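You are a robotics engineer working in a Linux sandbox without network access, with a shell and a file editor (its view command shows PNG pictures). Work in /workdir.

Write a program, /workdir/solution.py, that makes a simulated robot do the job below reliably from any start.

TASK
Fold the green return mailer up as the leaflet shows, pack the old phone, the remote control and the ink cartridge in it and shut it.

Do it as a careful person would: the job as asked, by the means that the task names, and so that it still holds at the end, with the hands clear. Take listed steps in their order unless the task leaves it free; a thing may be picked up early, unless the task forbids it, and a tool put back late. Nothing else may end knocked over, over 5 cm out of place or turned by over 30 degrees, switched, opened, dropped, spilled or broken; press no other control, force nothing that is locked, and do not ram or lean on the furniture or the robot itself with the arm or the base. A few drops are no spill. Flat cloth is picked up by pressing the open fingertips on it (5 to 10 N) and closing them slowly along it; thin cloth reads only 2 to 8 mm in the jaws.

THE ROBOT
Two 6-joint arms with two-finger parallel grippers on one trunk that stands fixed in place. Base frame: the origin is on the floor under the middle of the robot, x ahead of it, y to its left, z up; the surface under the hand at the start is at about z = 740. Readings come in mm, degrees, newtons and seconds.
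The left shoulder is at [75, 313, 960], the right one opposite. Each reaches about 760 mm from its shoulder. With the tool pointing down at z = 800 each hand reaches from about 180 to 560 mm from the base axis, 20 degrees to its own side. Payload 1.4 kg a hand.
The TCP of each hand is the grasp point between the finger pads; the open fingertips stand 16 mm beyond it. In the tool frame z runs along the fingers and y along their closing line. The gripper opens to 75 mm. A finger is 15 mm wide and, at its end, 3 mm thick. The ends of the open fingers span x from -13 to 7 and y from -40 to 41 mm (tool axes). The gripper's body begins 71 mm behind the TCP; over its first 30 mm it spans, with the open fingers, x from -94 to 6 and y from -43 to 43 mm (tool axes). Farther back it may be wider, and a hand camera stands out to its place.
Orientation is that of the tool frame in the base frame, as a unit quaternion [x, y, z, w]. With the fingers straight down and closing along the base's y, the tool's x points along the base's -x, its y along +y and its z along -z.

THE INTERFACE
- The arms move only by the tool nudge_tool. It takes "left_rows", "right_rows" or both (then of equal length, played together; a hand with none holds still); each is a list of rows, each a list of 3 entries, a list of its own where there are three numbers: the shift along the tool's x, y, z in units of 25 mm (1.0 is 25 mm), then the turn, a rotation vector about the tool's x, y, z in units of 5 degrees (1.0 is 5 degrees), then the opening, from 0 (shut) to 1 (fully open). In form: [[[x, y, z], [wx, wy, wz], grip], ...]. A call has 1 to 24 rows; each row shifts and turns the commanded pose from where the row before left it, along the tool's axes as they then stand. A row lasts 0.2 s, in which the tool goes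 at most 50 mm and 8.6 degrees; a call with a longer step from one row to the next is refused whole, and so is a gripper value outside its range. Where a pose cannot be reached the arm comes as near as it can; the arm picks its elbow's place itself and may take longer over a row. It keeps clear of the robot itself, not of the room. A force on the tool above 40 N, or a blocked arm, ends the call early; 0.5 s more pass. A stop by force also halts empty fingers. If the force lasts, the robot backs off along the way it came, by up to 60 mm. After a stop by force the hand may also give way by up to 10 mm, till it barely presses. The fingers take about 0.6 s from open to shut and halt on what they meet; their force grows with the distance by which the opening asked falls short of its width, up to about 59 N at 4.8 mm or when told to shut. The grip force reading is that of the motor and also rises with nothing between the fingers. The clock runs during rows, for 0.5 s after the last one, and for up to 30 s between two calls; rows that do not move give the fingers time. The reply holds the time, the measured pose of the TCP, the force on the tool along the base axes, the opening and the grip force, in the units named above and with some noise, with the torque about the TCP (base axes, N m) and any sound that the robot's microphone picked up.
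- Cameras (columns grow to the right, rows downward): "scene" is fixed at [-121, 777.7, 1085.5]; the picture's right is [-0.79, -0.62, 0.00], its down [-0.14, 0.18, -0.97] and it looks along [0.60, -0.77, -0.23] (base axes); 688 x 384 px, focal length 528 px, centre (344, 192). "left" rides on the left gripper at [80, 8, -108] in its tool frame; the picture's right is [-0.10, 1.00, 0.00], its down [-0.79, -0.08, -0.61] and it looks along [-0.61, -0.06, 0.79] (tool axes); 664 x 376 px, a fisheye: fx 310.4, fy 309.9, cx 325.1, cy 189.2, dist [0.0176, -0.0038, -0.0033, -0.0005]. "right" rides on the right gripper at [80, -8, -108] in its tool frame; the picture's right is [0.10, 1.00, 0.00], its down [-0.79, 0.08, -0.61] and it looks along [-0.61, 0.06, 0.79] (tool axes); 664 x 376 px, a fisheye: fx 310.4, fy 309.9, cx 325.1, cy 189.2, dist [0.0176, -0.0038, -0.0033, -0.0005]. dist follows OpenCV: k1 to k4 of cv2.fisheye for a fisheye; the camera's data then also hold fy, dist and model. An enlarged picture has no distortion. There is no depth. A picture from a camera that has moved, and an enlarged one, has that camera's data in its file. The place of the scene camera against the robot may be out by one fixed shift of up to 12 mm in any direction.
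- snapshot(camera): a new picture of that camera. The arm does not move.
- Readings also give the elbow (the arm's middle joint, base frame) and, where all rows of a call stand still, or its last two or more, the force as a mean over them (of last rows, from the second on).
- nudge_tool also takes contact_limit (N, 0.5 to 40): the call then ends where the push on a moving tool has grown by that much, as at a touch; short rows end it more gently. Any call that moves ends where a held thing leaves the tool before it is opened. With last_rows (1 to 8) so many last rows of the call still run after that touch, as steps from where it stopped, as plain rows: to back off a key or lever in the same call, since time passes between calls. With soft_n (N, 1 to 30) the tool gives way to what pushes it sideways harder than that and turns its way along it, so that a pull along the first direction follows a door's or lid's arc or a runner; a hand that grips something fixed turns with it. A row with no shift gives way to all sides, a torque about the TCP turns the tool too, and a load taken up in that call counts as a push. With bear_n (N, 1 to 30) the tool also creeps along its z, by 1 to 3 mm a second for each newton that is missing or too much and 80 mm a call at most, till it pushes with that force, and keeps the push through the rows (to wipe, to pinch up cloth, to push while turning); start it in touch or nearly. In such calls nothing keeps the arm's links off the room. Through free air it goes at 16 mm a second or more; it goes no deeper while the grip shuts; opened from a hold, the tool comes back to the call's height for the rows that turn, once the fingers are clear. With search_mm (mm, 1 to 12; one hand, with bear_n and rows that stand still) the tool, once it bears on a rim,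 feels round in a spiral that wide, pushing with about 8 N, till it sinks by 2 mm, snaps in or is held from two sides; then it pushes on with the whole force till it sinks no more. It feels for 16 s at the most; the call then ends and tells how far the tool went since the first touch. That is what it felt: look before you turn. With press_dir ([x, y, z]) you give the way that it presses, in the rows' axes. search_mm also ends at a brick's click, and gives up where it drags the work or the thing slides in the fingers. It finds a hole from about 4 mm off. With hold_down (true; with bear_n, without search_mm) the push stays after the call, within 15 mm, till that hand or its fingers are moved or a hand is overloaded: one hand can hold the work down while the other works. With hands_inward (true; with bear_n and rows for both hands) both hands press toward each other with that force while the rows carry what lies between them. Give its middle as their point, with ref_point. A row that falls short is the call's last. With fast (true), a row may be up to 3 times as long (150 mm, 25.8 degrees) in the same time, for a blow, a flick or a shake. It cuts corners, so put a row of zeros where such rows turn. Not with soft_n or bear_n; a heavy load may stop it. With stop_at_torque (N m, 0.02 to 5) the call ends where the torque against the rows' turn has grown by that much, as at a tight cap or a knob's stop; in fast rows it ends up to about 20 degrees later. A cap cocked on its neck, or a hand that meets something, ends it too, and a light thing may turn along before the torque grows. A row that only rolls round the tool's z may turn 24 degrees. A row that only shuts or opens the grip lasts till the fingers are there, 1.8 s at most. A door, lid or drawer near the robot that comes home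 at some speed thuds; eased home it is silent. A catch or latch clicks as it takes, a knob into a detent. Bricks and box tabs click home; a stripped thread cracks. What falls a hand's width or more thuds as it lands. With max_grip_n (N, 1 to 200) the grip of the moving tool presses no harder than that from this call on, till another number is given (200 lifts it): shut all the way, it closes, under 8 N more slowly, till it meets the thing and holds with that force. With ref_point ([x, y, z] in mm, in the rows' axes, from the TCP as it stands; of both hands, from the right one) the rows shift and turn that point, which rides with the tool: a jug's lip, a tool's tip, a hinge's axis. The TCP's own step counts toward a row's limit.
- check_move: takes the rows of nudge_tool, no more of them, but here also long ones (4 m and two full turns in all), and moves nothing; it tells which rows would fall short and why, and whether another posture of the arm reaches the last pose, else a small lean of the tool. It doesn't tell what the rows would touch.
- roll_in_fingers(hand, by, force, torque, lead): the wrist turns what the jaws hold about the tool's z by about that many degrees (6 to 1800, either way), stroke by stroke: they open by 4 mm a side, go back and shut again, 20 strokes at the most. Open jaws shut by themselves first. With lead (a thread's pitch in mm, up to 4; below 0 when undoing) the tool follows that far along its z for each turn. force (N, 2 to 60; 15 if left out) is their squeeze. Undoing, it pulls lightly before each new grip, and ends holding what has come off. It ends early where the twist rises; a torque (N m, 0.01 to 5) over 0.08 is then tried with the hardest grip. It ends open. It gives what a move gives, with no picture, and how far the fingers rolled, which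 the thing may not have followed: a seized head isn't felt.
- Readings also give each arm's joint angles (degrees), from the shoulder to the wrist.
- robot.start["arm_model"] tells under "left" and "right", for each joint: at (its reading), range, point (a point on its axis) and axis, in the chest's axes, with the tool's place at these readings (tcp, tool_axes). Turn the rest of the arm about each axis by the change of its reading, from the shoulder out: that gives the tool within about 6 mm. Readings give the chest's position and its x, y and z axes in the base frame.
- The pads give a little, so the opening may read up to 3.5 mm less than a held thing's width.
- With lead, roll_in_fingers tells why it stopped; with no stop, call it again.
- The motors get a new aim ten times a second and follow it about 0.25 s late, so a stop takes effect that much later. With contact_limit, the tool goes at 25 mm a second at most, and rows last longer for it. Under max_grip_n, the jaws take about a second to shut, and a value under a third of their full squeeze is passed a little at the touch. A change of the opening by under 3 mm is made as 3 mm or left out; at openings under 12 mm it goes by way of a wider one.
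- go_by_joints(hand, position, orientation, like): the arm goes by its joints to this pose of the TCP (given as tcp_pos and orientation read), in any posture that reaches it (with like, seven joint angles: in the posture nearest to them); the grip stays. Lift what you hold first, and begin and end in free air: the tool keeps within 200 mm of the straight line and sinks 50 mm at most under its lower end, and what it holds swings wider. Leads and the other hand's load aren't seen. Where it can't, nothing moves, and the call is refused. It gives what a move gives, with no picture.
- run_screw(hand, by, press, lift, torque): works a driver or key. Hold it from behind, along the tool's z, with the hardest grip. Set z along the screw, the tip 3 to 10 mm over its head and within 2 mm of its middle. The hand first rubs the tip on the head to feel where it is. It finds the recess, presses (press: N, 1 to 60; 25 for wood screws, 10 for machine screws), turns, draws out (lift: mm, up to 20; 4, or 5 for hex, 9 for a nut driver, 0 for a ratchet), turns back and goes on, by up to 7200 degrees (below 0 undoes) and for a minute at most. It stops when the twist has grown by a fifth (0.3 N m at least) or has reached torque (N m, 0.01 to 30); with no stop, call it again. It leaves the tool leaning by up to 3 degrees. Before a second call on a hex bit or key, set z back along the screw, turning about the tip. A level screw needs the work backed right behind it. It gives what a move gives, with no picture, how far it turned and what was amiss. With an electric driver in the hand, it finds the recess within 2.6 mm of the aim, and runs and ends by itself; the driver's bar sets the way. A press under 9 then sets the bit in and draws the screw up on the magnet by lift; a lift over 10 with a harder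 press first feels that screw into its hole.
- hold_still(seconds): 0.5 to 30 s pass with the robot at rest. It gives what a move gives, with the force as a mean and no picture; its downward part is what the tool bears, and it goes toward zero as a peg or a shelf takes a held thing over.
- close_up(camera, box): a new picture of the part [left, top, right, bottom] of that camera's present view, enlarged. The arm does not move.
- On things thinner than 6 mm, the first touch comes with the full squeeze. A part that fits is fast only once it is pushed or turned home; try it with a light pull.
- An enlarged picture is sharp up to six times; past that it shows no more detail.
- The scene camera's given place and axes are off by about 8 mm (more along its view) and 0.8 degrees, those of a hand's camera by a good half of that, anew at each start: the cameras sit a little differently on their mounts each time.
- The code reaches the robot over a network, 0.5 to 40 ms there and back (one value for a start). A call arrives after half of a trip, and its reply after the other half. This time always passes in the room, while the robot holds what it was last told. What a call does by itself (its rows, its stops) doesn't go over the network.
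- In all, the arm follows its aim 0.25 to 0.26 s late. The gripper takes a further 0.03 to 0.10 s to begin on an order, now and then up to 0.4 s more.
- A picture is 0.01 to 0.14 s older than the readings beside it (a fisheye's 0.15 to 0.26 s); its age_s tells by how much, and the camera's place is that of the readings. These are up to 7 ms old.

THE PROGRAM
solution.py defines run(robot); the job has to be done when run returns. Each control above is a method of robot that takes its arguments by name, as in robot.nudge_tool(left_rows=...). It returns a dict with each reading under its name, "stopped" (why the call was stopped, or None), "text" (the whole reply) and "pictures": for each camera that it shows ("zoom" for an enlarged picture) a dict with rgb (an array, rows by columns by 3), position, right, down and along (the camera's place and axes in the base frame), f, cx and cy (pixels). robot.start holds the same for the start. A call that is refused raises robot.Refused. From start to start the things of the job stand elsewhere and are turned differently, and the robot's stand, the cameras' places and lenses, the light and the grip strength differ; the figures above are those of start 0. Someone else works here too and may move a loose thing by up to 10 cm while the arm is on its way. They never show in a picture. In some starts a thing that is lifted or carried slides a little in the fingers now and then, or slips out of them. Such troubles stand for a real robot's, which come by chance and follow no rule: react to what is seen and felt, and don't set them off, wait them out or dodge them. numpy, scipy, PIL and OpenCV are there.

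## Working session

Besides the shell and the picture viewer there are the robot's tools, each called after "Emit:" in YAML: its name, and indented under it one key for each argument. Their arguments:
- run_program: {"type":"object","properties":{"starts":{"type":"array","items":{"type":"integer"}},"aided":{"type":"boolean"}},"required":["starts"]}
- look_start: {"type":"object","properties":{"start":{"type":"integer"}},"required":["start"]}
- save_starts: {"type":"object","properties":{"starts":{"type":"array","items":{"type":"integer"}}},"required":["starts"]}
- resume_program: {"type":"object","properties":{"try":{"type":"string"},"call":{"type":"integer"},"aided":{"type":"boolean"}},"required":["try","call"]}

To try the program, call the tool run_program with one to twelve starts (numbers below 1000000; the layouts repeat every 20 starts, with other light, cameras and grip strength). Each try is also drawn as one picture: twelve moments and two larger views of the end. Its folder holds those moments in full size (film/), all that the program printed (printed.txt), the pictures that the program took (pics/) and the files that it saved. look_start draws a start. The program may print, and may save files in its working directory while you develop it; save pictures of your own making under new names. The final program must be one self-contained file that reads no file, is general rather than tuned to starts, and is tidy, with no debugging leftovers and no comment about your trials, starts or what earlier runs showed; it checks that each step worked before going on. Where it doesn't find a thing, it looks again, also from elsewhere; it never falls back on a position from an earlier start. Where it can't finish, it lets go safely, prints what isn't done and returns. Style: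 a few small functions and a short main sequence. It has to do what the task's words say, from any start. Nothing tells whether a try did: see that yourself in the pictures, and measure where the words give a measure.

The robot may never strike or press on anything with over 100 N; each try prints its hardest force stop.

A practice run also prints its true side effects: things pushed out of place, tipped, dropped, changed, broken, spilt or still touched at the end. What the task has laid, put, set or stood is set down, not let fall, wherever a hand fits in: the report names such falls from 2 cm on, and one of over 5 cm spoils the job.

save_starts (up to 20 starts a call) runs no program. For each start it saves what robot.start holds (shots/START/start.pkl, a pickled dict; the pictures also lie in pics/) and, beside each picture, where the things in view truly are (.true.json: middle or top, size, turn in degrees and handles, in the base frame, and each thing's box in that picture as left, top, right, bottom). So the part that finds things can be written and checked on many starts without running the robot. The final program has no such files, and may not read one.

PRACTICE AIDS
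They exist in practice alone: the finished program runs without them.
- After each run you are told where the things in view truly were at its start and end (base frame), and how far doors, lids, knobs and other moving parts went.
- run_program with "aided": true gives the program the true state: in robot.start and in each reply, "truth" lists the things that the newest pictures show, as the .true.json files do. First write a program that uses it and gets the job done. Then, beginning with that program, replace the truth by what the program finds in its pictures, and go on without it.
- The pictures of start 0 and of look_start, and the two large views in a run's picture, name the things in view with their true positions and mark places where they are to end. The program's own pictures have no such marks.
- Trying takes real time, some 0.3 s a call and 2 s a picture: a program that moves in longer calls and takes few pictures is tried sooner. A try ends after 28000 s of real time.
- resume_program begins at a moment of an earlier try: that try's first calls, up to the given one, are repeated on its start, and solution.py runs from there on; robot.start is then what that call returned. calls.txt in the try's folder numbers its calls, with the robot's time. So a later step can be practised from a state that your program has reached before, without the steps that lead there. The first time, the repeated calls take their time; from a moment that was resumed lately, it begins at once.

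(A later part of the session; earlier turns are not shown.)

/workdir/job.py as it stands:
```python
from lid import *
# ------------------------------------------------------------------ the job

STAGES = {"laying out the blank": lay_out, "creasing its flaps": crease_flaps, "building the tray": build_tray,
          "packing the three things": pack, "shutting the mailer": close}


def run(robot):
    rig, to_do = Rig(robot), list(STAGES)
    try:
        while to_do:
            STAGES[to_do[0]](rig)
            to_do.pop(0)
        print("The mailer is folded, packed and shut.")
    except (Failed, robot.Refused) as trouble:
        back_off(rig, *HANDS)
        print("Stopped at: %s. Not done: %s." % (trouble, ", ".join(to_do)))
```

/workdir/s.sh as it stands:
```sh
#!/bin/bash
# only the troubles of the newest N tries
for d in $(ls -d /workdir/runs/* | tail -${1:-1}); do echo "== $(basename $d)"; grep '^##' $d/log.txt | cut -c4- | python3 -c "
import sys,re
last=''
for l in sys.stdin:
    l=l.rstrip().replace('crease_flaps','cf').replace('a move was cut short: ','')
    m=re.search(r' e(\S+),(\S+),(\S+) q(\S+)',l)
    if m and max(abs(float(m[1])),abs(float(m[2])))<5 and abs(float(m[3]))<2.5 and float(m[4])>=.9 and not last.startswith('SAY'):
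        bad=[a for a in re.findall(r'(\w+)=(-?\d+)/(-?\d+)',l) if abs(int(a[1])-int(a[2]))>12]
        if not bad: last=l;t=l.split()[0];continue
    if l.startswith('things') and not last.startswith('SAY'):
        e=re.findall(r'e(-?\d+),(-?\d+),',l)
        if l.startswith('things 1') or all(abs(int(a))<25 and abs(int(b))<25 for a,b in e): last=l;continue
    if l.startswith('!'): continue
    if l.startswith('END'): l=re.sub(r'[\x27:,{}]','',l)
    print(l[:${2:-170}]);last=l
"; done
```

Emit:
run_program:
  starts: [72,76,64,47,59,42]
  aided: true

```text
start 72: the program ran to its end; ended at 1364 s after 1444 calls; force stops 1, the hardest at 40 N; side effects: none; picture: runs/076_start72/film.png
truly, at the start (base frame, mm): green return mailer middle [249.0, 7.0, 741.0], turned -91.0 degrees; old phone middle [491.0, -282.0, 748.0], turned 36.0 degrees; green return mailer inside top [253.0, 7.0, 743.0], turned -91.0 degrees; remote control middle [571.0, 182.0, 748.0], turned -111.0 degrees; ink cartridge middle [495.0, 278.0, 748.0], turned 58.0 degrees; green return mailer right back ear middle [338.0, -114.0, 741.0], turned to 0.0 degrees (shut 90.0, open 0.0); green return mailer right outer wall middle [246.0, -128.0, 741.0], turned to -0.0 degrees (shut 90.0, open 0.0); green return mailer right wall top middle [245.0, -167.0, 741.0], turned to 0.0 degrees (shut 90.0, open 0.0); green return mailer back wall middle [342.0, 6.0, 741.0], turned to -0.0 degrees (shut 90.0, open 0.0); green return mailer right inner wall middle [245.0, -207.0, 741.0], turned to 0.0 degrees (shut 90.0, open 0.0); green return mailer right lid wing middle [430.0, -110.0, 741.0], turned to 0.0 degrees (shut 90.0, open 0.0); green return mailer right front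 ear middle [155.0, -111.0, 741.0], turned to -0.0 degrees (shut 90.0, open 0.0); green return mailer lid middle [433.0, 4.0, 741.0], turned to -0.0 degrees (shut 90.0, open 0.0); green return mailer front wall middle [156.0, 9.0, 741.0], turned to -0.0 degrees (shut 90.0, open 0.0); green return mailer left back ear middle [342.0, 126.0, 741.0], turned to 0.0 degrees (shut 90.0, open 0.0); green return mailer tuck flap middle [521.0, 3.0, 741.0], turned to -0.0 degrees (shut 90.0, open 0.0)
truly, at the end (base frame, mm): ink cartridge middle [217.0, 193.0, 748.0], turned 72.0 degrees; green return mailer left wall top middle [355.0, 51.0, 815.0], turned to 89.9 degrees (shut 90.0, open 0.0); green return mailer right wall top middle [370.0, -139.0, 815.0], turned to 88.7 degrees (shut 90.0, open 0.0); green return mailer left outer wall middle [354.0, 54.0, 778.0], turned to 89.6 degrees (shut 90.0, open 0.0); green return mailer right outer wall middle [370.0, -142.0, 778.0], turned to 89.6 degrees (shut 90.0, open 0.0); green return mailer left inner wall middle [355.0, 47.0, 779.0], turned to 89.5 degrees (shut 90.0, open 0.0); green return mailer right inner wall middle [370.0, -135.0, 779.0], turned to 90.7 degrees (shut 90.0, open 0.0); green return mailer lid middle [363.0, -44.0, 812.0], turned to 91.4 degrees (shut 90.0, open 0.0); green return mailer front wall middle [306.0, -49.0, 778.0], turned to 89.3 degrees (shut 90.0, open 0.0); green return mailer back wall middle [418.0, -40.0, 778.0], turned to 91.0 degrees (shut 90.0, open 0.0); bottle cap middle [528.0, 472.0, 734.0], turned -94.0 degrees
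truly, parts that move: green return mailer right back ear turns from 90 (shut) to 0 (open) degrees: 0 at the start, -0.1 to 153.7 on the way, 89.5 at the end; green return mailer right outer wall turns from 90 (shut) to 0 (open) degrees: -0 at the start, -0.1 to 90.4 on the way, 89.6 at the end; green return mailer right wall top turns from 90 (shut) to 0 (open) degrees: 0 at the start, -0.7 to 90.9 on the way, 88.7 at the end; green return mailer back wall turns from 90 (shut) to 0 (open) degrees: -0 at the start, -0.1 to 91.1 on the way, 91 at the end; green return mailer right inner wall turns from 90 (shut) to 0 (open) degrees: 0 at the start, -0.1 to 135.1 on the way, 90.7 at the end; green return mailer right lid wing turns from 90 (shut) to 0 (open) degrees: 0 at the start, -0.8 to 154.4 on the way, 92.2 at the end; green return mailer right front ear turns from 90 (shut) to 0 (open) degrees: -0 at the start, -6.2 to 150.2 on the way, 89.5 at the end; green return mailer lid turns from 90 (shut) to 0 (open) degrees: -0 at the start, -1.4 to 91.4 on the way, 91.4 at the end

start 76: the program ran to its end; ended at 1239 s after 1389 calls; force stops 0; side effects: none; picture: runs/076_start76/film.png
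truly, at the start (base frame, mm): green return mailer middle [374.0, -157.0, 741.0], turned -74.0 degrees; old phone middle [514.0, -398.0, 748.0], turned 128.0 degrees; green return mailer inside top [378.0, -155.0, 743.0], turned -74.0 degrees; remote control middle [582.0, 76.0, 748.0], turned 66.0 degrees; ink cartridge middle [478.0, 102.0, 748.0], turned -3.0 degrees; green return mailer right front ear middle [318.0, -297.0, 741.0], turned to -0.0 degrees (shut 90.0, open 0.0); green return mailer front wall middle [285.0, -181.0, 741.0], turned to -0.0 degrees (shut 90.0, open 0.0); green return mailer right outer wall middle [411.0, -287.0, 741.0], turned to -0.0 degrees (shut 90.0, open 0.0); green return mailer right wall top middle [421.0, -325.0, 741.0], turned to 0.0 degrees (shut 90.0, open 0.0); green return mailer right inner wall middle [432.0, -363.0, 741.0], turned to 0.0 degrees (shut 90.0, open 0.0); green return mailer left front ear middle [254.0, -65.0, 741.0], turned to -0.0 degrees (shut 90.0, open 0.0); green return mailer right back ear middle [495.0, -248.0, 741.0], turned to 0.0 degrees (shut 90.0, open 0.0); green return mailer back wall middle [464.0, -132.0, 741.0], turned to -0.0 degrees (shut 90.0, open 0.0); green return mailer left outer wall middle [338.0, -27.0, 741.0], turned to -0.0 degrees (shut 90.0, open 0.0); green return mailer left wall top middle [328.0, 12.0, 741.0], turned to 0.0 degrees (shut 90.0, open 0.0); green return mailer left back ear middle [430.0, -16.0, 741.0], turned to 0.0 degrees (shut 90.0, open 0.0)
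truly, at the end (base frame, mm): green return mailer middle [371.0, -79.0, 741.0], turned -92.0 degrees; old phone middle [299.0, -323.0, 748.0], turned 138.0 degrees; green return mailer inside top [375.0, -79.0, 743.0], turned -92.0 degrees; remote control middle [584.0, 80.0, 748.0], turned 62.0 degrees; ink cartridge middle [480.0, 104.0, 748.0], turned -1.0 degrees; green return mailer left lid wing middle [429.0, 33.0, 869.0], turned to 9.7 degrees (shut 90.0, open 0.0); green return mailer right lid wing middle [425.0, -195.0, 869.0], turned to -1.3 degrees (shut 90.0, open 0.0); green return mailer left wall top middle [375.0, 16.0, 815.0], turned to 84.2 degrees (shut 90.0, open 0.0); green return mailer right wall top middle [368.0, -174.0, 815.0], turned to 87.7 degrees (shut 90.0, open 0.0); green return mailer left front ear middle [343.0, 18.0, 777.0], turned to 89.5 degrees (shut 90.0, open 0.0); green return mailer left outer wall middle [375.0, 20.0, 778.0], turned to 89.6 degrees (shut 90.0, open 0.0); green return mailer left inner wall middle [375.0, 13.0, 779.0], turned to 95.2 degrees (shut 90.0, open 0.0); green return mailer right outer wall middle [368.0, -177.0, 778.0], turned to 89.6 degrees (shut 90.0, open 0.0); green return mailer right inner wall middle [368.0, -170.0, 779.0], turned to 91.8 degrees (shut 90.0, open 0.0); green return mailer tuck flap middle [428.0, -81.0, 957.0], turned to 0.0 degrees (shut 90.0, open 0.0); green return mailer lid middle [429.0, -81.0, 869.0], turned to 1.0 degrees (shut 90.0, open 0.0)
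truly, parts that move: green return mailer right front ear turns from 90 (shut) to 0 (open) degrees: -0 at the start, -5.6 to 150.3 on the way, 89.5 at the end; green return mailer front wall turns from 90 (shut) to 0 (open) degrees: -0 at the start, -0 to 137.7 on the way, 89.1 at the end; green return mailer right outer wall turns from 90 (shut) to 0 (open) degrees: -0 at the start, -0.1 to 90.4 on the way, 89.6 at the end; green return mailer right wall top turns from 90 (shut) to 0 (open) degrees: 0 at the start, -0.5 to 90.5 on the way, 87.7 at the end; green return mailer right inner wall turns from 90 (shut) to 0 (open) degrees: 0 at the start, -0.1 to 135.4 on the way, 91.8 at the end; green return mailer left front ear turns from 90 (shut) to 0 (open) degrees: -0 at the start, -5.6 to 150.4 on the way, 89.5 at the end; green return mailer right back ear turns from 90 (shut) to 0 (open) degrees: 0 at the start, -0.1 to 149.7 on the way, 89.5 at the end; green return mailer back wall turns from 90 (shut) to 0 (open) degrees: -0 at the start, -0.1 to 89.9 on the way, 89.2 at the end

start 64: the program ran to its end; ended at 1491 s after 1572 calls; force stops 0; side effects: none; picture: runs/076_start64/film.png
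truly, at the start (base frame, mm): green return mailer middle [380.0, -180.0, 741.0], turned -65.0 degrees; old phone middle [570.0, -357.0, 748.0], turned -164.0 degrees; green return mailer inside top [384.0, -178.0, 743.0], turned -65.0 degrees; remote control middle [659.0, 109.0, 748.0], turned -158.0 degrees; ink cartridge middle [497.0, 125.0, 748.0], turned -62.0 degrees; green return mailer front wall middle [296.0, -219.0, 741.0], turned to -0.0 degrees (shut 90.0, open 0.0); green return mailer right front ear middle [347.0, -327.0, 741.0], turned to -0.0 degrees (shut 90.0, open 0.0); green return mailer right outer wall middle [437.0, -302.0, 741.0], turned to -0.0 degrees (shut 90.0, open 0.0); green return mailer left front ear middle [247.0, -109.0, 741.0], turned to -0.0 degrees (shut 90.0, open 0.0); green return mailer right wall top middle [454.0, -339.0, 741.0], turned to 0.0 degrees (shut 90.0, open 0.0); green return mailer back wall middle [465.0, -141.0, 741.0], turned to -0.0 degrees (shut 90.0, open 0.0); green return mailer left outer wall middle [324.0, -57.0, 741.0], turned to -0.0 degrees (shut 90.0, open 0.0); green return mailer right inner wall middle [470.0, -374.0, 741.0], turned to 0.0 degrees (shut 90.0, open 0.0); green return mailer right back ear middle [514.0, -251.0, 741.0], turned to 0.0 degrees (shut 90.0, open 0.0); bottle cap middle [578.0, 422.0, 734.0], turned -94.0 degrees; green return mailer left wall top middle [307.0, -21.0, 741.0], turned to 0.0 degrees (shut 90.0, open 0.0)
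truly, at the end (base frame, mm): green return mailer middle [364.0, -20.0, 741.0], turned -75.0 degrees; old phone middle [387.0, -23.0, 751.0], turned -167.0 degrees; green return mailer inside top [368.0, -19.0, 743.0], turned -75.0 degrees; remote control middle [390.0, -26.0, 783.0], turned -168.0 degrees; ink cartridge middle [389.0, -20.0, 767.0], turned -168.0 degrees; green return mailer left lid wing middle [366.0, 71.0, 866.0], turned to 90.2 degrees (shut 90.0, open 0.0); green return mailer left wall top middle [340.0, 72.0, 815.0], turned to 78.9 degrees (shut 90.0, open 0.0); green return mailer right lid wing middle [410.0, -96.0, 867.0], turned to 93.6 degrees (shut 90.0, open 0.0); green return mailer right wall top middle [389.0, -112.0, 815.0], turned to 87.5 degrees (shut 90.0, open 0.0); green return mailer left outer wall middle [339.0, 76.0, 778.0], turned to 89.7 degrees (shut 90.0, open 0.0); green return mailer tuck flap middle [391.0, -13.0, 951.0], turned to 30.4 degrees (shut 90.0, open 0.0); green return mailer left inner wall middle [341.0, 69.0, 780.0], turned to 100.4 degrees (shut 90.0, open 0.0); green return mailer right outer wall middle [389.0, -115.0, 778.0], turned to 89.6 degrees (shut 90.0, open 0.0); green return mailer right inner wall middle [388.0, -108.0, 779.0], turned to 91.9 degrees (shut 90.0, open 0.0); green return mailer lid middle [414.0, -7.0, 869.0], turned to 4.3 degrees (shut 90.0, open 0.0); green return mailer front wall middle [310.0, -34.0, 778.0], turned to 89.9 degrees (shut 90.0, open 0.0)
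truly, parts that move: green return mailer front wall turns from 90 (shut) to 0 (open) degrees: -0 at the start, -0 to 136.4 on the way, 89.9 at the end; green return mailer right front ear turns from 90 (shut) to 0 (open) degrees: -0 at the start, -3.4 to 150.3 on the way, 89.5 at the end; green return mailer right outer wall turns from 90 (shut) to 0 (open) degrees: -0 at the start, -0.1 to 90.4 on the way, 89.6 at the end; green return mailer left front ear turns from 90 (shut) to 0 (open) degrees: -0 at the start, -3.4 to 150.6 on the way, 89.5 at the end; green return mailer right wall top turns from 90 (shut) to 0 (open) degrees: 0 at the start, -0.6 to 90.5 on the way, 87.5 at the end; green return mailer back wall turns from 90 (shut) to 0 (open) degrees: -0 at the start, -0.1 to 91 on the way, 90.5 at the end; green return mailer left outer wall turns from 90 (shut) to 0 (open) degrees: -0 at the start, -0.2 to 90.4 on the way, 89.7 at the end; green return mailer right inner wall turns from 90 (shut) to 0 (open) degrees: 0 at the start, -0.1 to 132.6 on the way, 91.9 at the end

start 47: the program ran to its end; ended at 249 s after 307 calls; force stops 0; side effects: none; picture: runs/076_start47/film.png
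truly, at the start (base frame, mm): green return mailer middle [264.0, 58.0, 741.0], turned -95.0 degrees; old phone middle [537.0, -281.0, 748.0], turned 79.0 degrees; green return mailer inside top [268.0, 57.0, 743.0], turned -95.0 degrees; remote control middle [474.0, 246.0, 748.0], turned -80.0 degrees; ink cartridge middle [591.0, 260.0, 748.0], turned -15.0 degrees; green return mailer right outer wall middle [252.0, -77.0, 741.0], turned to -0.0 degrees (shut 90.0, open 0.0); green return mailer right wall top middle [248.0, -116.0, 741.0], turned to 0.0 degrees (shut 90.0, open 0.0); green return mailer right back ear middle [345.0, -70.0, 741.0], turned to 0.0 degrees (shut 90.0, open 0.0); green return mailer right front ear middle [162.0, -54.0, 741.0], turned to -0.0 degrees (shut 90.0, open 0.0); green return mailer right inner wall middle [245.0, -155.0, 741.0], turned to 0.0 degrees (shut 90.0, open 0.0); green return mailer left wall top middle [280.0, 232.0, 741.0], turned to 0.0 degrees (shut 90.0, open 0.0); green return mailer left inner wall middle [284.0, 271.0, 741.0], turned to 0.0 degrees (shut 90.0, open 0.0); green return mailer left outer wall middle [277.0, 192.0, 741.0], turned to -0.0 degrees (shut 90.0, open 0.0); green return mailer back wall middle [357.0, 49.0, 741.0], turned to -0.0 degrees (shut 90.0, open 0.0); green return mailer front wall middle [172.0, 66.0, 741.0], turned to -0.0 degrees (shut 90.0, open 0.0); green return mailer left back ear middle [367.0, 169.0, 741.0], turned to 0.0 degrees (shut 90.0, open 0.0)
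truly, at the end (base frame, mm): green return mailer middle [332.0, 1.0, 742.0], turned -90.0 degrees; old phone middle [537.0, -281.0, 748.0], turned 79.0 degrees; green return mailer inside top [336.0, 1.0, 743.0], turned -90.0 degrees; remote control middle [474.0, 246.0, 748.0], turned -80.0 degrees; ink cartridge middle [591.0, 260.0, 748.0], turned -15.0 degrees; green return mailer left inner wall middle [334.0, 215.0, 742.0], turned to -0.0 degrees (shut 90.0, open 0.0); green return mailer right inner wall middle [331.0, -213.0, 742.0], turned to -0.0 degrees (shut 90.0, open 0.0); green return mailer left wall top middle [334.0, 176.0, 742.0], turned to 0.2 degrees (shut 90.0, open 0.0); green return mailer right wall top middle [331.0, -174.0, 742.0], turned to 0.3 degrees (shut 90.0, open 0.0); green return mailer left outer wall middle [333.0, 136.0, 741.0], turned to -0.0 degrees (shut 90.0, open 0.0); green return mailer right outer wall middle [331.0, -134.0, 742.0], turned to 0.0 degrees (shut 90.0, open 0.0); green return mailer right front ear middle [240.0, -118.0, 747.0], turned to 0.0 degrees (shut 90.0, open 0.0); green return mailer left front ear middle [242.0, 122.0, 747.0], turned to 0.0 degrees (shut 90.0, open 0.0); green return mailer left back ear middle [425.0, 121.0, 742.0], turned to 0.0 degrees (shut 90.0, open 0.0); green return mailer right back ear middle [423.0, -120.0, 742.0], turned to 0.0 degrees (shut 90.0, open 0.0); green return mailer left lid wing middle [517.0, 114.0, 742.0], turned to 0.1 degrees (shut 90.0, open 0.0)
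truly, parts that move: green return mailer right outer wall turns from 90 (shut) to 0 (open) degrees: -0 at the start, -0 to -0 on the way, 0 at the end; green return mailer right wall top turns from 90 (shut) to 0 (open) degrees: 0 at the start, 0 to 0.4 on the way, 0.3 at the end; green return mailer right back ear turns from 90 (shut) to 0 (open) degrees: 0 at the start, 0 to 0 on the way, 0 at the end; green return mailer right front ear turns from 90 (shut) to 0 (open) degrees: -0 at the start, -0 to -0 on the way, 0 at the end; green return mailer right inner wall turns from 90 (shut) to 0 (open) degrees: 0 at the start, 0 to 0 on the way, -0 at the end; green return mailer left wall top turns from 90 (shut) to 0 (open) degrees: 0 at the start, 0 to 0.3 on the way, 0.2 at the end; green return mailer left inner wall turns from 90 (shut) to 0 (open) degrees: 0 at the start, 0 to 0 on the way, -0 at the end; green return mailer left outer wall turns from 90 (shut) to 0 (open) degrees: -0 at the start, -0 to -0 on the way, -0 at the end

start 59: the program ran to its end; ended at 1549 s after 1649 calls; force stops 0; side effects: none; picture: runs/076_start59/film.png
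truly, at the start (base frame, mm): green return mailer middle [309.0, 106.0, 741.0], turned -114.0 degrees; old phone middle [610.0, -220.0, 748.0], turned 175.0 degrees; green return mailer inside top [312.0, 105.0, 743.0], turned -114.0 degrees; remote control middle [559.0, 303.0, 748.0], turned -148.0 degrees; ink cartridge middle [720.0, 293.0, 748.0], turned 167.0 degrees; green return mailer right outer wall middle [253.0, -17.0, 741.0], turned to -0.0 degrees (shut 90.0, open 0.0); green return mailer right wall top middle [237.0, -53.0, 741.0], turned to 0.0 degrees (shut 90.0, open 0.0); green return mailer right back ear middle [343.0, -41.0, 741.0], turned to 0.0 degrees (shut 90.0, open 0.0); green return mailer right inner wall middle [221.0, -89.0, 741.0], turned to 0.0 degrees (shut 90.0, open 0.0); green return mailer right front ear middle [176.0, 34.0, 741.0], turned to -0.0 degrees (shut 90.0, open 0.0); green return mailer back wall middle [394.0, 68.0, 741.0], turned to -0.0 degrees (shut 90.0, open 0.0); green return mailer right lid wing middle [430.0, -73.0, 741.0], turned to 0.0 degrees (shut 90.0, open 0.0); green return mailer front wall middle [224.0, 145.0, 741.0], turned to -0.0 degrees (shut 90.0, open 0.0); green return mailer lid middle [477.0, 31.0, 741.0], turned to -0.0 degrees (shut 90.0, open 0.0); green return mailer left back ear middle [441.0, 179.0, 741.0], turned to 0.0 degrees (shut 90.0, open 0.0); green return mailer left outer wall middle [364.0, 230.0, 741.0], turned to -0.0 degrees (shut 90.0, open 0.0)
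truly, at the end (base frame, mm): old phone middle [610.0, -220.0, 748.0], turned 175.0 degrees; green return mailer left wall top middle [344.0, 55.0, 815.0], turned to 87.6 degrees (shut 90.0, open 0.0); green return mailer right wall top middle [358.0, -135.0, 815.0], turned to 89.3 degrees (shut 90.0, open 0.0); green return mailer right outer wall middle [358.0, -139.0, 778.0], turned to 89.6 degrees (shut 90.0, open 0.0); green return mailer left outer wall middle [344.0, 58.0, 778.0], turned to 89.6 degrees (shut 90.0, open 0.0); green return mailer left lid wing middle [347.0, 46.0, 785.0], turned to 91.4 degrees (shut 90.0, open 0.0); green return mailer right inner wall middle [358.0, -131.0, 779.0], turned to 90.2 degrees (shut 90.0, open 0.0); green return mailer left inner wall middle [344.0, 51.0, 779.0], turned to 91.8 degrees (shut 90.0, open 0.0); green return mailer lid middle [351.0, -40.0, 812.0], turned to 91.4 degrees (shut 90.0, open 0.0); green return mailer front wall middle [294.0, -44.0, 778.0], turned to 89.3 degrees (shut 90.0, open 0.0); green return mailer back wall middle [407.0, -36.0, 778.0], turned to 91.0 degrees (shut 90.0, open 0.0)
truly, parts that move: green return mailer right outer wall turns from 90 (shut) to 0 (open) degrees: -0 at the start, -0.1 to 90.4 on the way, 89.6 at the end; green return mailer right wall top turns from 90 (shut) to 0 (open) degrees: 0 at the start, -0.5 to 91.1 on the way, 89.3 at the end; green return mailer right back ear turns from 90 (shut) to 0 (open) degrees: 0 at the start, 0 to 153.4 on the way, 89.5 at the end; green return mailer right inner wall turns from 90 (shut) to 0 (open) degrees: 0 at the start, -0.1 to 141.4 on the way, 90.2 at the end; green return mailer right front ear turns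 from 90 (shut) to 0 (open) degrees: -0 at the start, -10.1 to 150.5 on the way, 89.5 at the end; green return mailer back wall turns from 90 (shut) to 0 (open) degrees: -0 at the start, -0.1 to 91.1 on the way, 91 at the end; green return mailer right lid wing turns from 90 (shut) to 0 (open) degrees: 0 at the start, -1.4 to 155 on the way, 92.5 at the end; green return mailer front wall turns from 90 (shut) to 0 (open) degrees: -0 at the start, -0 to 140 on the way, 89.3 at the end

start 42: the program ran to its end; ended at 1389 s after 1509 calls; force stops 0; side effects: none; picture: runs/076_start42/film.png
truly, at the start (base frame, mm): green return mailer middle [355.0, -13.0, 741.0], turned -114.0 degrees; old phone middle [601.0, -368.0, 748.0], turned -53.0 degrees; green return mailer inside top [359.0, -15.0, 743.0], turned -114.0 degrees; remote control middle [576.0, 179.0, 748.0], turned -107.0 degrees; ink cartridge middle [332.0, 256.0, 748.0], turned 120.0 degrees; green return mailer right back ear middle [391.0, -160.0, 741.0], turned to 0.0 degrees (shut 90.0, open 0.0); green return mailer left front ear middle [320.0, 133.0, 741.0], turned to -0.0 degrees (shut 90.0, open 0.0); green return mailer right wall top middle [285.0, -174.0, 741.0], turned to 0.0 degrees (shut 90.0, open 0.0); green return mailer right outer wall middle [301.0, -137.0, 741.0], turned to -0.0 degrees (shut 90.0, open 0.0); green return mailer right inner wall middle [269.0, -209.0, 741.0], turned to 0.0 degrees (shut 90.0, open 0.0); green return mailer left wall top middle [425.0, 147.0, 741.0], turned to 0.0 degrees (shut 90.0, open 0.0); green return mailer left inner wall middle [441.0, 183.0, 741.0], turned to 0.0 degrees (shut 90.0, open 0.0); green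 return mailer left outer wall middle [409.0, 110.0, 741.0], turned to -0.0 degrees (shut 90.0, open 0.0); green return mailer right lid wing middle [478.0, -192.0, 741.0], turned to 0.0 degrees (shut 90.0, open 0.0); green return mailer right front ear middle [223.0, -87.0, 741.0], turned to -0.0 degrees (shut 90.0, open 0.0); green return mailer back wall middle [440.0, -51.0, 741.0], turned to -0.0 degrees (shut 90.0, open 0.0)
truly, at the end (base frame, mm): green return mailer middle [393.0, -10.0, 741.0], turned -83.0 degrees; old phone middle [586.0, -452.0, 748.0], turned -55.0 degrees; green return mailer inside top [397.0, -10.0, 743.0], turned -83.0 degrees; remote control middle [412.0, -23.0, 767.0], turned -171.0 degrees; ink cartridge middle [414.0, -11.0, 751.0], turned 7.0 degrees; green return mailer left lid wing middle [405.0, 79.0, 866.0], turned to 90.2 degrees (shut 90.0, open 0.0); green return mailer left wall top middle [381.0, 84.0, 815.0], turned to 80.7 degrees (shut 90.0, open 0.0); green return mailer right lid wing middle [426.0, -93.0, 866.0], turned to 92.5 degrees (shut 90.0, open 0.0); green return mailer right wall top middle [404.0, -105.0, 815.0], turned to 89.4 degrees (shut 90.0, open 0.0); green return mailer left outer wall middle [381.0, 88.0, 778.0], turned to 89.7 degrees (shut 90.0, open 0.0); green return mailer left inner wall middle [381.0, 80.0, 780.0], turned to 98.7 degrees (shut 90.0, open 0.0); green return mailer tuck flap middle [417.0, -7.0, 950.0], turned to 30.8 degrees (shut 90.0, open 0.0); green return mailer right front ear middle [373.0, -108.0, 777.0], turned to 89.5 degrees (shut 90.0, open 0.0); green return mailer right outer wall middle [405.0, -108.0, 778.0], turned to 89.6 degrees (shut 90.0, open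 0.0); green return mailer right inner wall middle [404.0, -101.0, 779.0], turned to 90.0 degrees (shut 90.0, open 0.0); green return mailer lid middle [442.0, -4.0, 869.0], turned to 5.2 degrees (shut 90.0, open 0.0)
truly, parts that move: green return mailer right back ear turns from 90 (shut) to 0 (open) degrees: 0 at the start, -0.1 to 150.7 on the way, 89.5 at the end; green return mailer left front ear turns from 90 (shut) to 0 (open) degrees: -0 at the start, -5.7 to 150.4 on the way, 89.5 at the end; green return mailer right wall top turns from 90 (shut) to 0 (open) degrees: 0 at the start, -0.7 to 91.9 on the way, 89.4 at the end; green return mailer right outer wall turns from 90 (shut) to 0 (open) degrees: -0 at the start, -0.1 to 90.3 on the way, 89.6 at the end; green return mailer right inner wall turns from 90 (shut) to 0 (open) degrees: 0 at the start, -0.1 to 134.1 on the way, 90 at the end; green return mailer left wall top turns from 90 (shut) to 0 (open) degrees: 0 at the start, -0.6 to 82.1 on the way, 80.7 at the end; green return mailer left inner wall turns from 90 (shut) to 0 (open) degrees: 0 at the start, 0 to 133.5 on the way, 98.7 at the end; green return mailer left outer wall turns from 90 (shut) to 0 (open) degrees: -0 at the start, -0.1 to 90.4 on the way, 89.7 at the end
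```

```bash
cd /workdir && ./s.sh 6 2>&1 | cut -c1-220 | head -120
```

```text
== 076_start42
survey n8 [350 -20 -24] off [-5.  -6.8 -0.3] max 3.0 rms 0.82 tips 0.6
plan [348. -32.] edge 328
survey n16 [345 -29 -1] off [-7.4 -4.5 -0.4] max 4.5 rms 1.34 tips 0.8
623 roll_and_latch<build_side [364 -24 1] e-0.8,7.2,0.4 q0.92 ro=33/32 ri=18/22
815 build_side<build_tray [377 -37 1] e1.2,-5.3,1.4 q0.93 lo=88/90 li=93/98 rt=87/91 lt=87/82
SAY packing: the thing is not where it was seen
877 pack [378 -33 1] e2.2,-1.3,1.4 q0.94 li=93/98 lt=87/81
1224 close [388 -38 3] e0.7,-2.2,0.4 q0.92 rw=90/92 lw=78/91 li=93/98 lt=87/81
1283 close [390 -36 3] e2.7,-1.2,0.4 q0.93 Lid=10/8 Tuck=28/31 rw=84/92 lw=78/91 li=93/98 lt=87/81
SAY creasing the tuck flap: the fingers found no card
1318 close [388 -30 4] e1.1,-1.7,-0.1 q0.93 Lid=8/5 Tuck=27/31 rw=84/92 lw=72/91 li=93/99 lt=87/81
SAY creasing the tuck flap: the fingers found no card
1352 close [388 -23 6] e1.6,-1.7,0.9 q0.93 Lid=8/5 Tuck=27/31 rw=82/92 lw=72/90 li=93/99 lt=87/81
SAY creasing the tuck flap: the fingers found no card
1386 close [387 -16 6] e1.0,-1.7,-0.1 q0.93 Lid=6/5 Tuck=28/31 rw=83/92 lw=72/90 li=93/99 F=94/90 lt=87/81
FAILED creasing the tuck flap [('close', 1529), ('attempt', 786), ('check', 23)]
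== 076_start47
survey n8 [272 62 -5] off [7.7 3.6 0.4] max 3.2 rms 0.92 tips 0.7
plan [348.   0.] edge 340
survey n15 [339 4 0] off [5.7 3.4 0.3] max 4.9 rms 1.60 tips 1.8
SAY folding the front wall: ["row 3 (row 3: the arm would meet the robot's body; short by 3.0 mm and 0.0 degrees)"]
131 cf [338 4 0] e-0.5,-0.5,0.0 q0.98 F=1/0
SAY folding the front wall: ["row 3 (row 3: the arm would meet the robot's body; short by 3.0 mm and 0.0 degrees)"]
233 cf [337 6 0] e-0.5,1.5,0.0 q0.98 F=8/9
SAY folding the front wall: ["row 3 (row 3: the arm would meet the robot's body; short by 3.0 mm and 0.0 degrees)"]
247 cf [338 4 0] e-0.0,-0.5,0.0 q0.98 F=10/9
FAILED folding the front wall [('cf', 1090), ('attempt', 786), ('check', 23)]
== 076_start59
survey n8 [308 109 -24] off [-1.5  2.5  0.5] max 2.3 rms 0.80 tips 1.0
plan [348.   0.] edge 388
survey n15 [344 3 -1] off [-2.   2.6  0.3] max 3.7 rms 1.15 tips 1.0
SAY folding the front wall: ["row 3 (row 3: the arm would meet the robot's body; short by 3.0 mm and 1.0 degrees)"]
158 cf [348 -8 -2] e4.0,-11.0,-1.5 q0.94 F=10/0
764 roll_and_latch<build_side [364 4 -1] e-0.3,5.9,0.7 q0.93 ro=26/24 ri=30/32 lbe=84/90
things 6  cart[728 324] e11,27,-4
SAY packing: the left hand cannot reach [748. 297. 831.]
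980 pack [367 1 -1] e0.7,-0.1,0.7 q0.94 lbe=84/90
things 6  cart[726 324] e10,27,-0
SAY packing: the thing is not where it was seen
1030 pack [367 2 -1] e0.7,0.9,0.7 q0.94 lbe=84/90
SAY packing: the thing is not where it was seen
1081 pack [366 3 -1] e0.2,1.9,0.7 q0.94 lbe=84/90
SAY packing: the thing is not where it was seen
1137 pack [367 2 -1] e1.2,1.4,0.7 q0.94 lbe=84/90
END ro 90 rt 89 rbe 90 ri 90 rfe 90 B 91 rw 92 F 89 Lid 91 lbe 90 lo 90 lfe 90 lt 88 li 92 lw 91 Tuck 88
== 076_start64
survey n8 [382 -178 25] off [2.1 1.9 0.3] max 2.6 rms 1.01 tips 0.8
plan [344. -48.] edge 288
survey n16 [342 -54 1] off [-1.6  2.4  0.1] max 5.0 rms 1.35 tips 1.3
SAY rolling the right side: the tabs did not click
777 build_side<build_tray [367 -55 2] e-0.9,1.3,0.4 q0.92 ro=48/52 ri=74/72 lbe=82/87 rt=36/40
929 build_side<build_tray [382 -61 4] e5.1,-1.7,2.4 q0.92 lo=90/90 li=93/99 lbe=82/90 lt=87/80
1385 close [378 -39 0] e4.1,-0.5,0.4 q0.92 Lid=10/8 Tuck=48/30 rw=87/94 lw=82/91 li=93/100 lbe=82/90 lt=87/79
SAY creasing the tuck flap: the fingers found no card
1422 close [376 -30 4] e2.1,1.0,0.4 q0.92 Lid=6/5 Tuck=50/30 rw=88/94 lw=82/91 li=93/100 lbe=82/90 lt=87/79
SAY creasing the tuck flap: the fingers found no card
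1457 close [368 -24 10] e1.1,1.0,0.4 q0.94 Lid=10/4 Tuck=27/30 rw=85/94 lw=82/90 li=93/100 lbe=82/90 lt=87/79
SAY creasing the tuck flap: the fingers found no card
1488 close [362 -17 15] e0.1,0.6,-0.6 q0.94 Lid=8/4 Tuck=28/30 rw=85/94 lw=82/90 li=93/100 lbe=82/90 lt=87/79
FAILED creasing the tuck flap [('close', 1529), ('attempt', 786), ('check', 23)]
== 076_start72
survey n8 [249 8 0] off [0.3 0.9 0.5] max 2.3 rms 0.90 tips 1.0
plan [328. -48.] edge 332
survey n14 [326 -46 0] off [0.9 3.3 0.2] max 4.5 rms 1.36 tips 1.8
SAY folding the front wall: stopped in row 1 (right hand): the force on the tool passed its limit at 40 N (the readings are from after the sto
163 cf [329 -45 0] e0.0,-0.0,0.0 q0.97 F=-0/0
SAY folding the front wall: ["row 2 (row 2: the arm would meet the robot's body; short by 3.0 mm and 0.0 degrees)"]
182 cf [331 -41 1] e3.0,3.5,0.5 q0.95 F=6/0
680 roll_and_latch<build_side [368 -41 -4] e8.6,-0.9,-3.7 q0.92 ro=22/24 ri=35/32 lo=18/24 lbe=84/89
748 build_side<build_tray [376 -35 -5] e14.6,2.1,-4.2 q0.92 ro=90/90 ri=93/89 lo=8/24 li=29/34
773 roll_and_latch<build_side [363 -38 2] e2.6,-0.9,1.3 q0.89 lo=30/24 li=23/34 F=92/88
848 build_side<build_tray [375 -40 2] e9.6,1.6,3.3 q0.90 lo=90/90 li=93/89
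SAY packing: the thing is not where it was seen
993 pack [365 -41 1] e1.6,-0.4,0.8 q0.91
END rbe 90 ro 90 rt 89 B 91 ri 91 rw 92 rfe 90 Lid 91 F 89 lbe 90 Tuck 88 li 90 lt 90 lo 90 lw 92 lfe 90
== 076_start76
survey n8 [384 -141 18] off [10.  16.4  2. ] max 22.6 rms 3.20 tips 0.8
plan [344. -56.] edge 264
survey n15 [339 -66 0] off [1.3 8.7 1.5] max 135.8 rms 16.07 tips 135.8
SAY folding the left back ear: the flap did not come up
308 cf [338 -65 1] e-1.0,0.5,0.5 q0.97 lbe=1/0
SAY folding the right back ear: the flap did not come up
406 cf [339 -68 1] e-0.6,0.5,0.5 q0.97 rbe=-1/0
SAY folding the right back ear: the flap did not come up
440 cf [338 -71 1] e-0.6,-0.5,0.5 q0.97 rbe=0/0
SAY packing: the camera sees no table
987 pack [375 -69 2] e2.2,0.2,2.0 q0.93 rbe=85/90
SAY packing: the camera sees no table
1014 pack [374 -70 2] e1.7,-0.3,2.0 q0.93 rbe=85/90
things 6  cart[482 116] e6,-0,-3 phon[306 -322] e-1,-6,0 cont[588 96] e7,1,1 cart[514 116] e38,-0,83 cart[476 279] e-0,163,-64
SAY packing: the camera sees no table
1041 pack [374 -69 2] e1.7,0.7,2.0 q0.93 rbe=85/90
SAY packing: the camera sees no table
1069 pack [375 -70 2] e2.2,-0.8,2.0 q0.93 rbe=85/90
things 6  cart[482 116] e6,-0,-3 phon[306 -321] e-1,-6,1 cont[588 96] e7,1,1 cart[520 118] e43,1,77
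SAY packing: the camera sees no table
1098 pack [375 -70 2] e2.2,-0.8,2.0 q0.93 rbe=85/90
SAY packing: the camera sees no table
1126 pack [374 -71 2] e1.2,-1.3,2.0 q0.93 rbe=85/90
things 6  cart[482 116] e6,-0,-2 phon[308 -318] e1,-2,4 cont[586 96] e5,1,1 cart[516 108] e39,-8,-85
SAY packing: the camera sees no table
1154 pack [374 -70 2] e1.7,-0.8,2.0 q0.93 rbe=85/90
things 6  cart[484 116] e7,-0,1 phon[308 -318] e1,-2,3 cont[588 96] e7,1,1 cart[478 304] e1,188,50
SAY packing: the camera sees no table
1182 pack [375 -69 2] e2.2,0.2,2.0 q0.93 rbe=85/90
SAY packing: the camera sees no table
1210 pack [375 -70 2] e2.2,-0.8,2.0 q0.93 rbe=85/90
things 6  cart[482 114] e6,-2,1 phon[304 -320] e-3,-5,-1 cont[590 96] e8,1,2 cart[516 116] e39,-0,83
SAY packing: the camera sees no table
1238 pack [375 -69 2] e2.2,0.2,2.0 q0.93 rbe=85/90
FAILED packing [('pack', 1416)]
```

```bash
cd /workdir && wc -l geo.py arm.py eye.py card.py moves.py table.py fold.py tray.py things.py lid.py job.py dev.py && cat things.py
```

```text
   96 geo.py
  287 arm.py
  157 eye.py
  118 card.py
  141 moves.py
  116 table.py
  179 fold.py
  130 tray.py
  187 things.py
  117 lid.py
   17 job.py
  134 dev.py
 1679 total
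from tray import *
# ------------------------------------------------------------------ packing

THINGS = {"old phone": (102, 44), "remote control": (110, 38), "ink cartridge": (77, 48)}
THICK = 16.0


def bar(length, width, angle):
    """A filter that averages over a turned rectangle of cells."""
    u, v = np.moveaxis((np.mgrid[-18:19, -18:19].T * CELL) @ rot(Z, angle)[1::-1, :2], 2, 0)
    return np.float32((np.abs(u) <= length / 2) & (np.abs(v) <= width / 2))


def thing_places(rig, pictures):
    """Where something of about a thing's size breaks the table's wood: x, y and heading."""
    top, seen = from_above(pictures, THICK / 2)
    odd = np.float32((1 - 2 * top[..., 1]) * seen * (CELLS[..., 1] < rig.edge))
    angles, scores, places = np.arange(0, 180, 15), [], []
    for angle in angles:
        inside, around = bar(72, 32, angle), bar(140, 84, angle) - bar(120, 64, angle)
        scores.append(np.minimum(cv2.filter2D(odd, -1, inside / inside.sum()), 0.7)
                      + np.minimum(cv2.filter2D(-odd, -1, around / around.sum()), 0.7)
                      + 0.1 * cv2.filter2D(odd, -1, (inside - around) / inside.sum()))
    scores = np.array(scores) * (CELLS[..., 0] > 220)
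    while len(places) < 8 and scores.max() > 0.75:
        k, i, j = np.unravel_index(scores.argmax(), scores.shape)
        places.append(np.r_[CELLS[i, j], angles[k]])
        scores[:, np.linalg.norm(CELLS - CELLS[i, j], axis=2) < 42] = 0
    return places


def find_things(rig, pictures):
    """The poses of the things that lie on the table in these pictures."""
    for picture in pictures:
        hidden = cv2.dilate(mailer_mask(picture, folded(rig.box, rig.angle)), np.ones((11, 11)))
        picture["clear"] = rig[picture["hand"]].clear * (1 - hidden)
    weights = [(1 - 2 * colours(p)[..., 1]) * p["clear"] for p in pictures]

    def masks(x, size):
        corners = [(a * size[0] / 2, b * size[1] / 2) for a, b in ((1, 1), (1, -1), (-1, -1), (-1, 1))]
        layers = [apply(planar(*x), ring(corners, z)) for z in np.linspace(0, THICK - 1, 4)]
        return [silhouette(picture, layers) for picture in pictures]

    def score(x, size):
        return sum(map(total, weights, masks(x, size)))

    found = []
    for place in thing_places(rig, pictures):
        x, size = max(((climb(lambda x: score(x, size), place, (4, 1.5)), size) for size in THINGS.values()),
                      key=lambda fit: score(*fit))
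        rim = [wide - mask for wide, mask in zip(masks(x, np.add(size, 30)), masks(x, np.add(size, 8)))]
        inside, around = (sum(map(total, weights, m)) / (sum(total(p["clear"], k) for p, k in zip(pictures, m)) + 50)
                          for m in (masks(x, size), rim))
        if inside > 0.5 and around < -0.2 and x[0] > 230 and all(np.linalg.norm(x[:2] - spot[:2, 3]) > 30 for spot in found):
            found.append(planar(*x))
    return found


def search_table(rig, views):
    pictures = []
    for x, v, z, lean, yaw in views:
        rig.move(speed=40, **{name: tool((x, rig.box[1, 3] + s * v, z), lean, 180, s * yaw) for name, s in SIDE.items()})
        rig.hold(1)
        pictures += [rig.look(name) for name in HANDS]
    park(rig, *HANDS)
    return find_things(rig, pictures + [rig.look(name) for name in HANDS])


def outward(arm, spot):
    return np.degrees(np.arctan2(*(spot[:2, 3] - arm.points[0, :2])[::-1]))


def hover(rig, name, spot, grasp):
    """Come over a thing with the open hand and look again, till it lies where it is expected."""
    for _ in range(4):
        approach(rig, 1, **{name: raised(grasp(spot), 60)})
        rig.hold(1)
        found = find_things(rig, [rig.look(name)])
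        check(found, "the thing is not where it was seen")
        expected, spot = spot, min(found, key=lambda seen: np.linalg.norm(gap(spot, seen)[:2]))
        moved = np.linalg.norm(gap(expected, spot)[:2])
        check(moved < 60, "the thing is not where it was seen")
        if moved < 25:
            return spot
    raise Failed("the thing does not lie still")


def tow(rig, name, spot, goal):
    """Draw a thing over the table by a fingertip on its top."""
    arm = rig[name]

    def on_top(spot):
        poses = [standing(spot[:3, 3] + THICK * Z, lean, outward(arm, spot) + 180, outward(arm, spot))
                 for lean in range(10, 56, 5)]
        return next((p for p in poses if all(arm.solve(raised(p, z), arm.aim)[1] < 0.5 for z in (-10, 70))), poses[-1])

    spot = hover(rig, name, spot, on_top)
    rig.hold(4, **{name: 0})
    set_down(rig, 4, **{name: on_top(spot)})
    rig.move(speed=10, pushes={name: -4 * Z + 2 * unit(goal - spot[:3, 3])}, **{name: standing(goal + (THICK - 0.5) * Z)})
    rig.hold(1)
    lift(rig, 60, name)
    return planar(*goal[:2], 0)


def pick(rig, name, spot):
    """Take a thing by its long sides and lift it a little."""
    arm = rig[name]

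    def grasp(spot):
        yaw = SIDE[name] * ((SIDE[name] * heading(spot) + 125) % 180 - 125)
        return tool(spot[:3, 3] + 3 * Z, yaw=yaw)

    spot = hover(rig, name, spot, lambda spot: tool(spot[:3, 3] + 3 * Z))
    rig.move(speed=25, **{name: [raised(grasp(spot), 60), raised(grasp(spot), 30)]})
    rig.settle(name, within=2, tries=2)
    rig.move(speed=8, **{name: grasp(spot)})
    rig.squeeze(name, 35)
    rig.move(speed=10, **{name: raised(grasp(spot), 20)})
    check(30 < arm.width < 54, "the thing is not in the fingers")


def lay_in(rig, name, level):
    """Carry the held thing over the side wall and set it down on those that lie in the tray."""
    s, arm, width = SIDE[name], rig[name], rig[name].width
    lean, v = 17 - 2 * level, -8

    def at(u, v, z):
        return rig.box @ tool((u, v, z), lean, 180, -s * 90)

    z = CARD + THICK * level + 3 + width / 2 * np.sin(np.radians(lean))
    for way in (at(-20, s * 235, 25), [at(-12, s * 180, 100), at(8, v, 100)]):
        rig.move(speed=20, **{name: way})
        check(abs(arm.width - width) < 5, "the thing slipped out")
    rig.settle(name, within=2, tries=2)
    rig.move(speed=8, **{name: at(16, v, z + 10)})
    rig.settle(name, within=1.5, tries=2)
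    rig.move(speed=3, **{name: at(16, v, z - 1)})
    rig.hold(3, **{name: (width + 9) / 75})
    rig.move(speed=12, **{name: [at(16, v, z + 20), at(4, v, 110)]})
    rig.move(speed=30, **{name: at(-10, s * 200, 130)})


def put_back(rig, name, beside):
    """Set a thing that is still in the fingers down on the table."""
    arm = rig[name]
    if arm.grip == 0 and arm.width > 30:
        rig.move(speed=15, **{name: [aloft(arm.goal), tool(beside + 150 * Z), tool(beside + 8 * Z)]})


def fetch(rig, spot, level):
    """Make room for the arm, draw the thing up beside the tray and put it in."""
    name = HANDS[int(spot[1, 3] < rig.box[1, 3])]
    s, shoulder = SIDE[name], rig[name].points[0]
    passing = np.interp(420, (shoulder[0], spot[0, 3]), (shoulder[1], spot[1, 3]))
    limit = max(min(s * passing - 225, rig.edge - 305 if s > 0 else np.inf), -100)
    if s * rig.box[1, 3] > limit + 12:
        place_tray(rig, 350, s * limit)
    beside = np.array([320, rig.box[1, 3] + s * 245, TABLE])
    if np.linalg.norm(spot[:3, 3] - beside) > 30:
        spot = tow(rig, name, spot, beside)
    pick(rig, name, spot)
    try:
        lay_in(rig, name, level)
    finally:
        put_back(rig, name, beside)


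def pack(rig):
    """Put things in till none is left on the table."""
    packed = 0
    for _ in range(10):
        if packed == len(THINGS):
            return
        spots = search_table(rig, [(290, 230, 950, 0, 0), (340, 220, 940, 25, 0)])
        if len(spots) + packed < len(THINGS):
            spots = search_table(rig, [(290, 230, 980, 0, 40), (340, 250, 980, 35, 20), (330, 210, 990, 25, -30)])
        if not spots:
            return
        try:
            fetch(rig, min(spots, key=lambda p: (p[1, 3] > rig.box[1, 3], p[0, 3])), max(packed, len(THINGS) - len(spots)))
            packed += 1
        except (Failed, rig.robot.Refused) as trouble:
            print("packing: %s" % trouble)
            back_off(rig, *HANDS)
        track(rig)
    raise Failed("packing")
```

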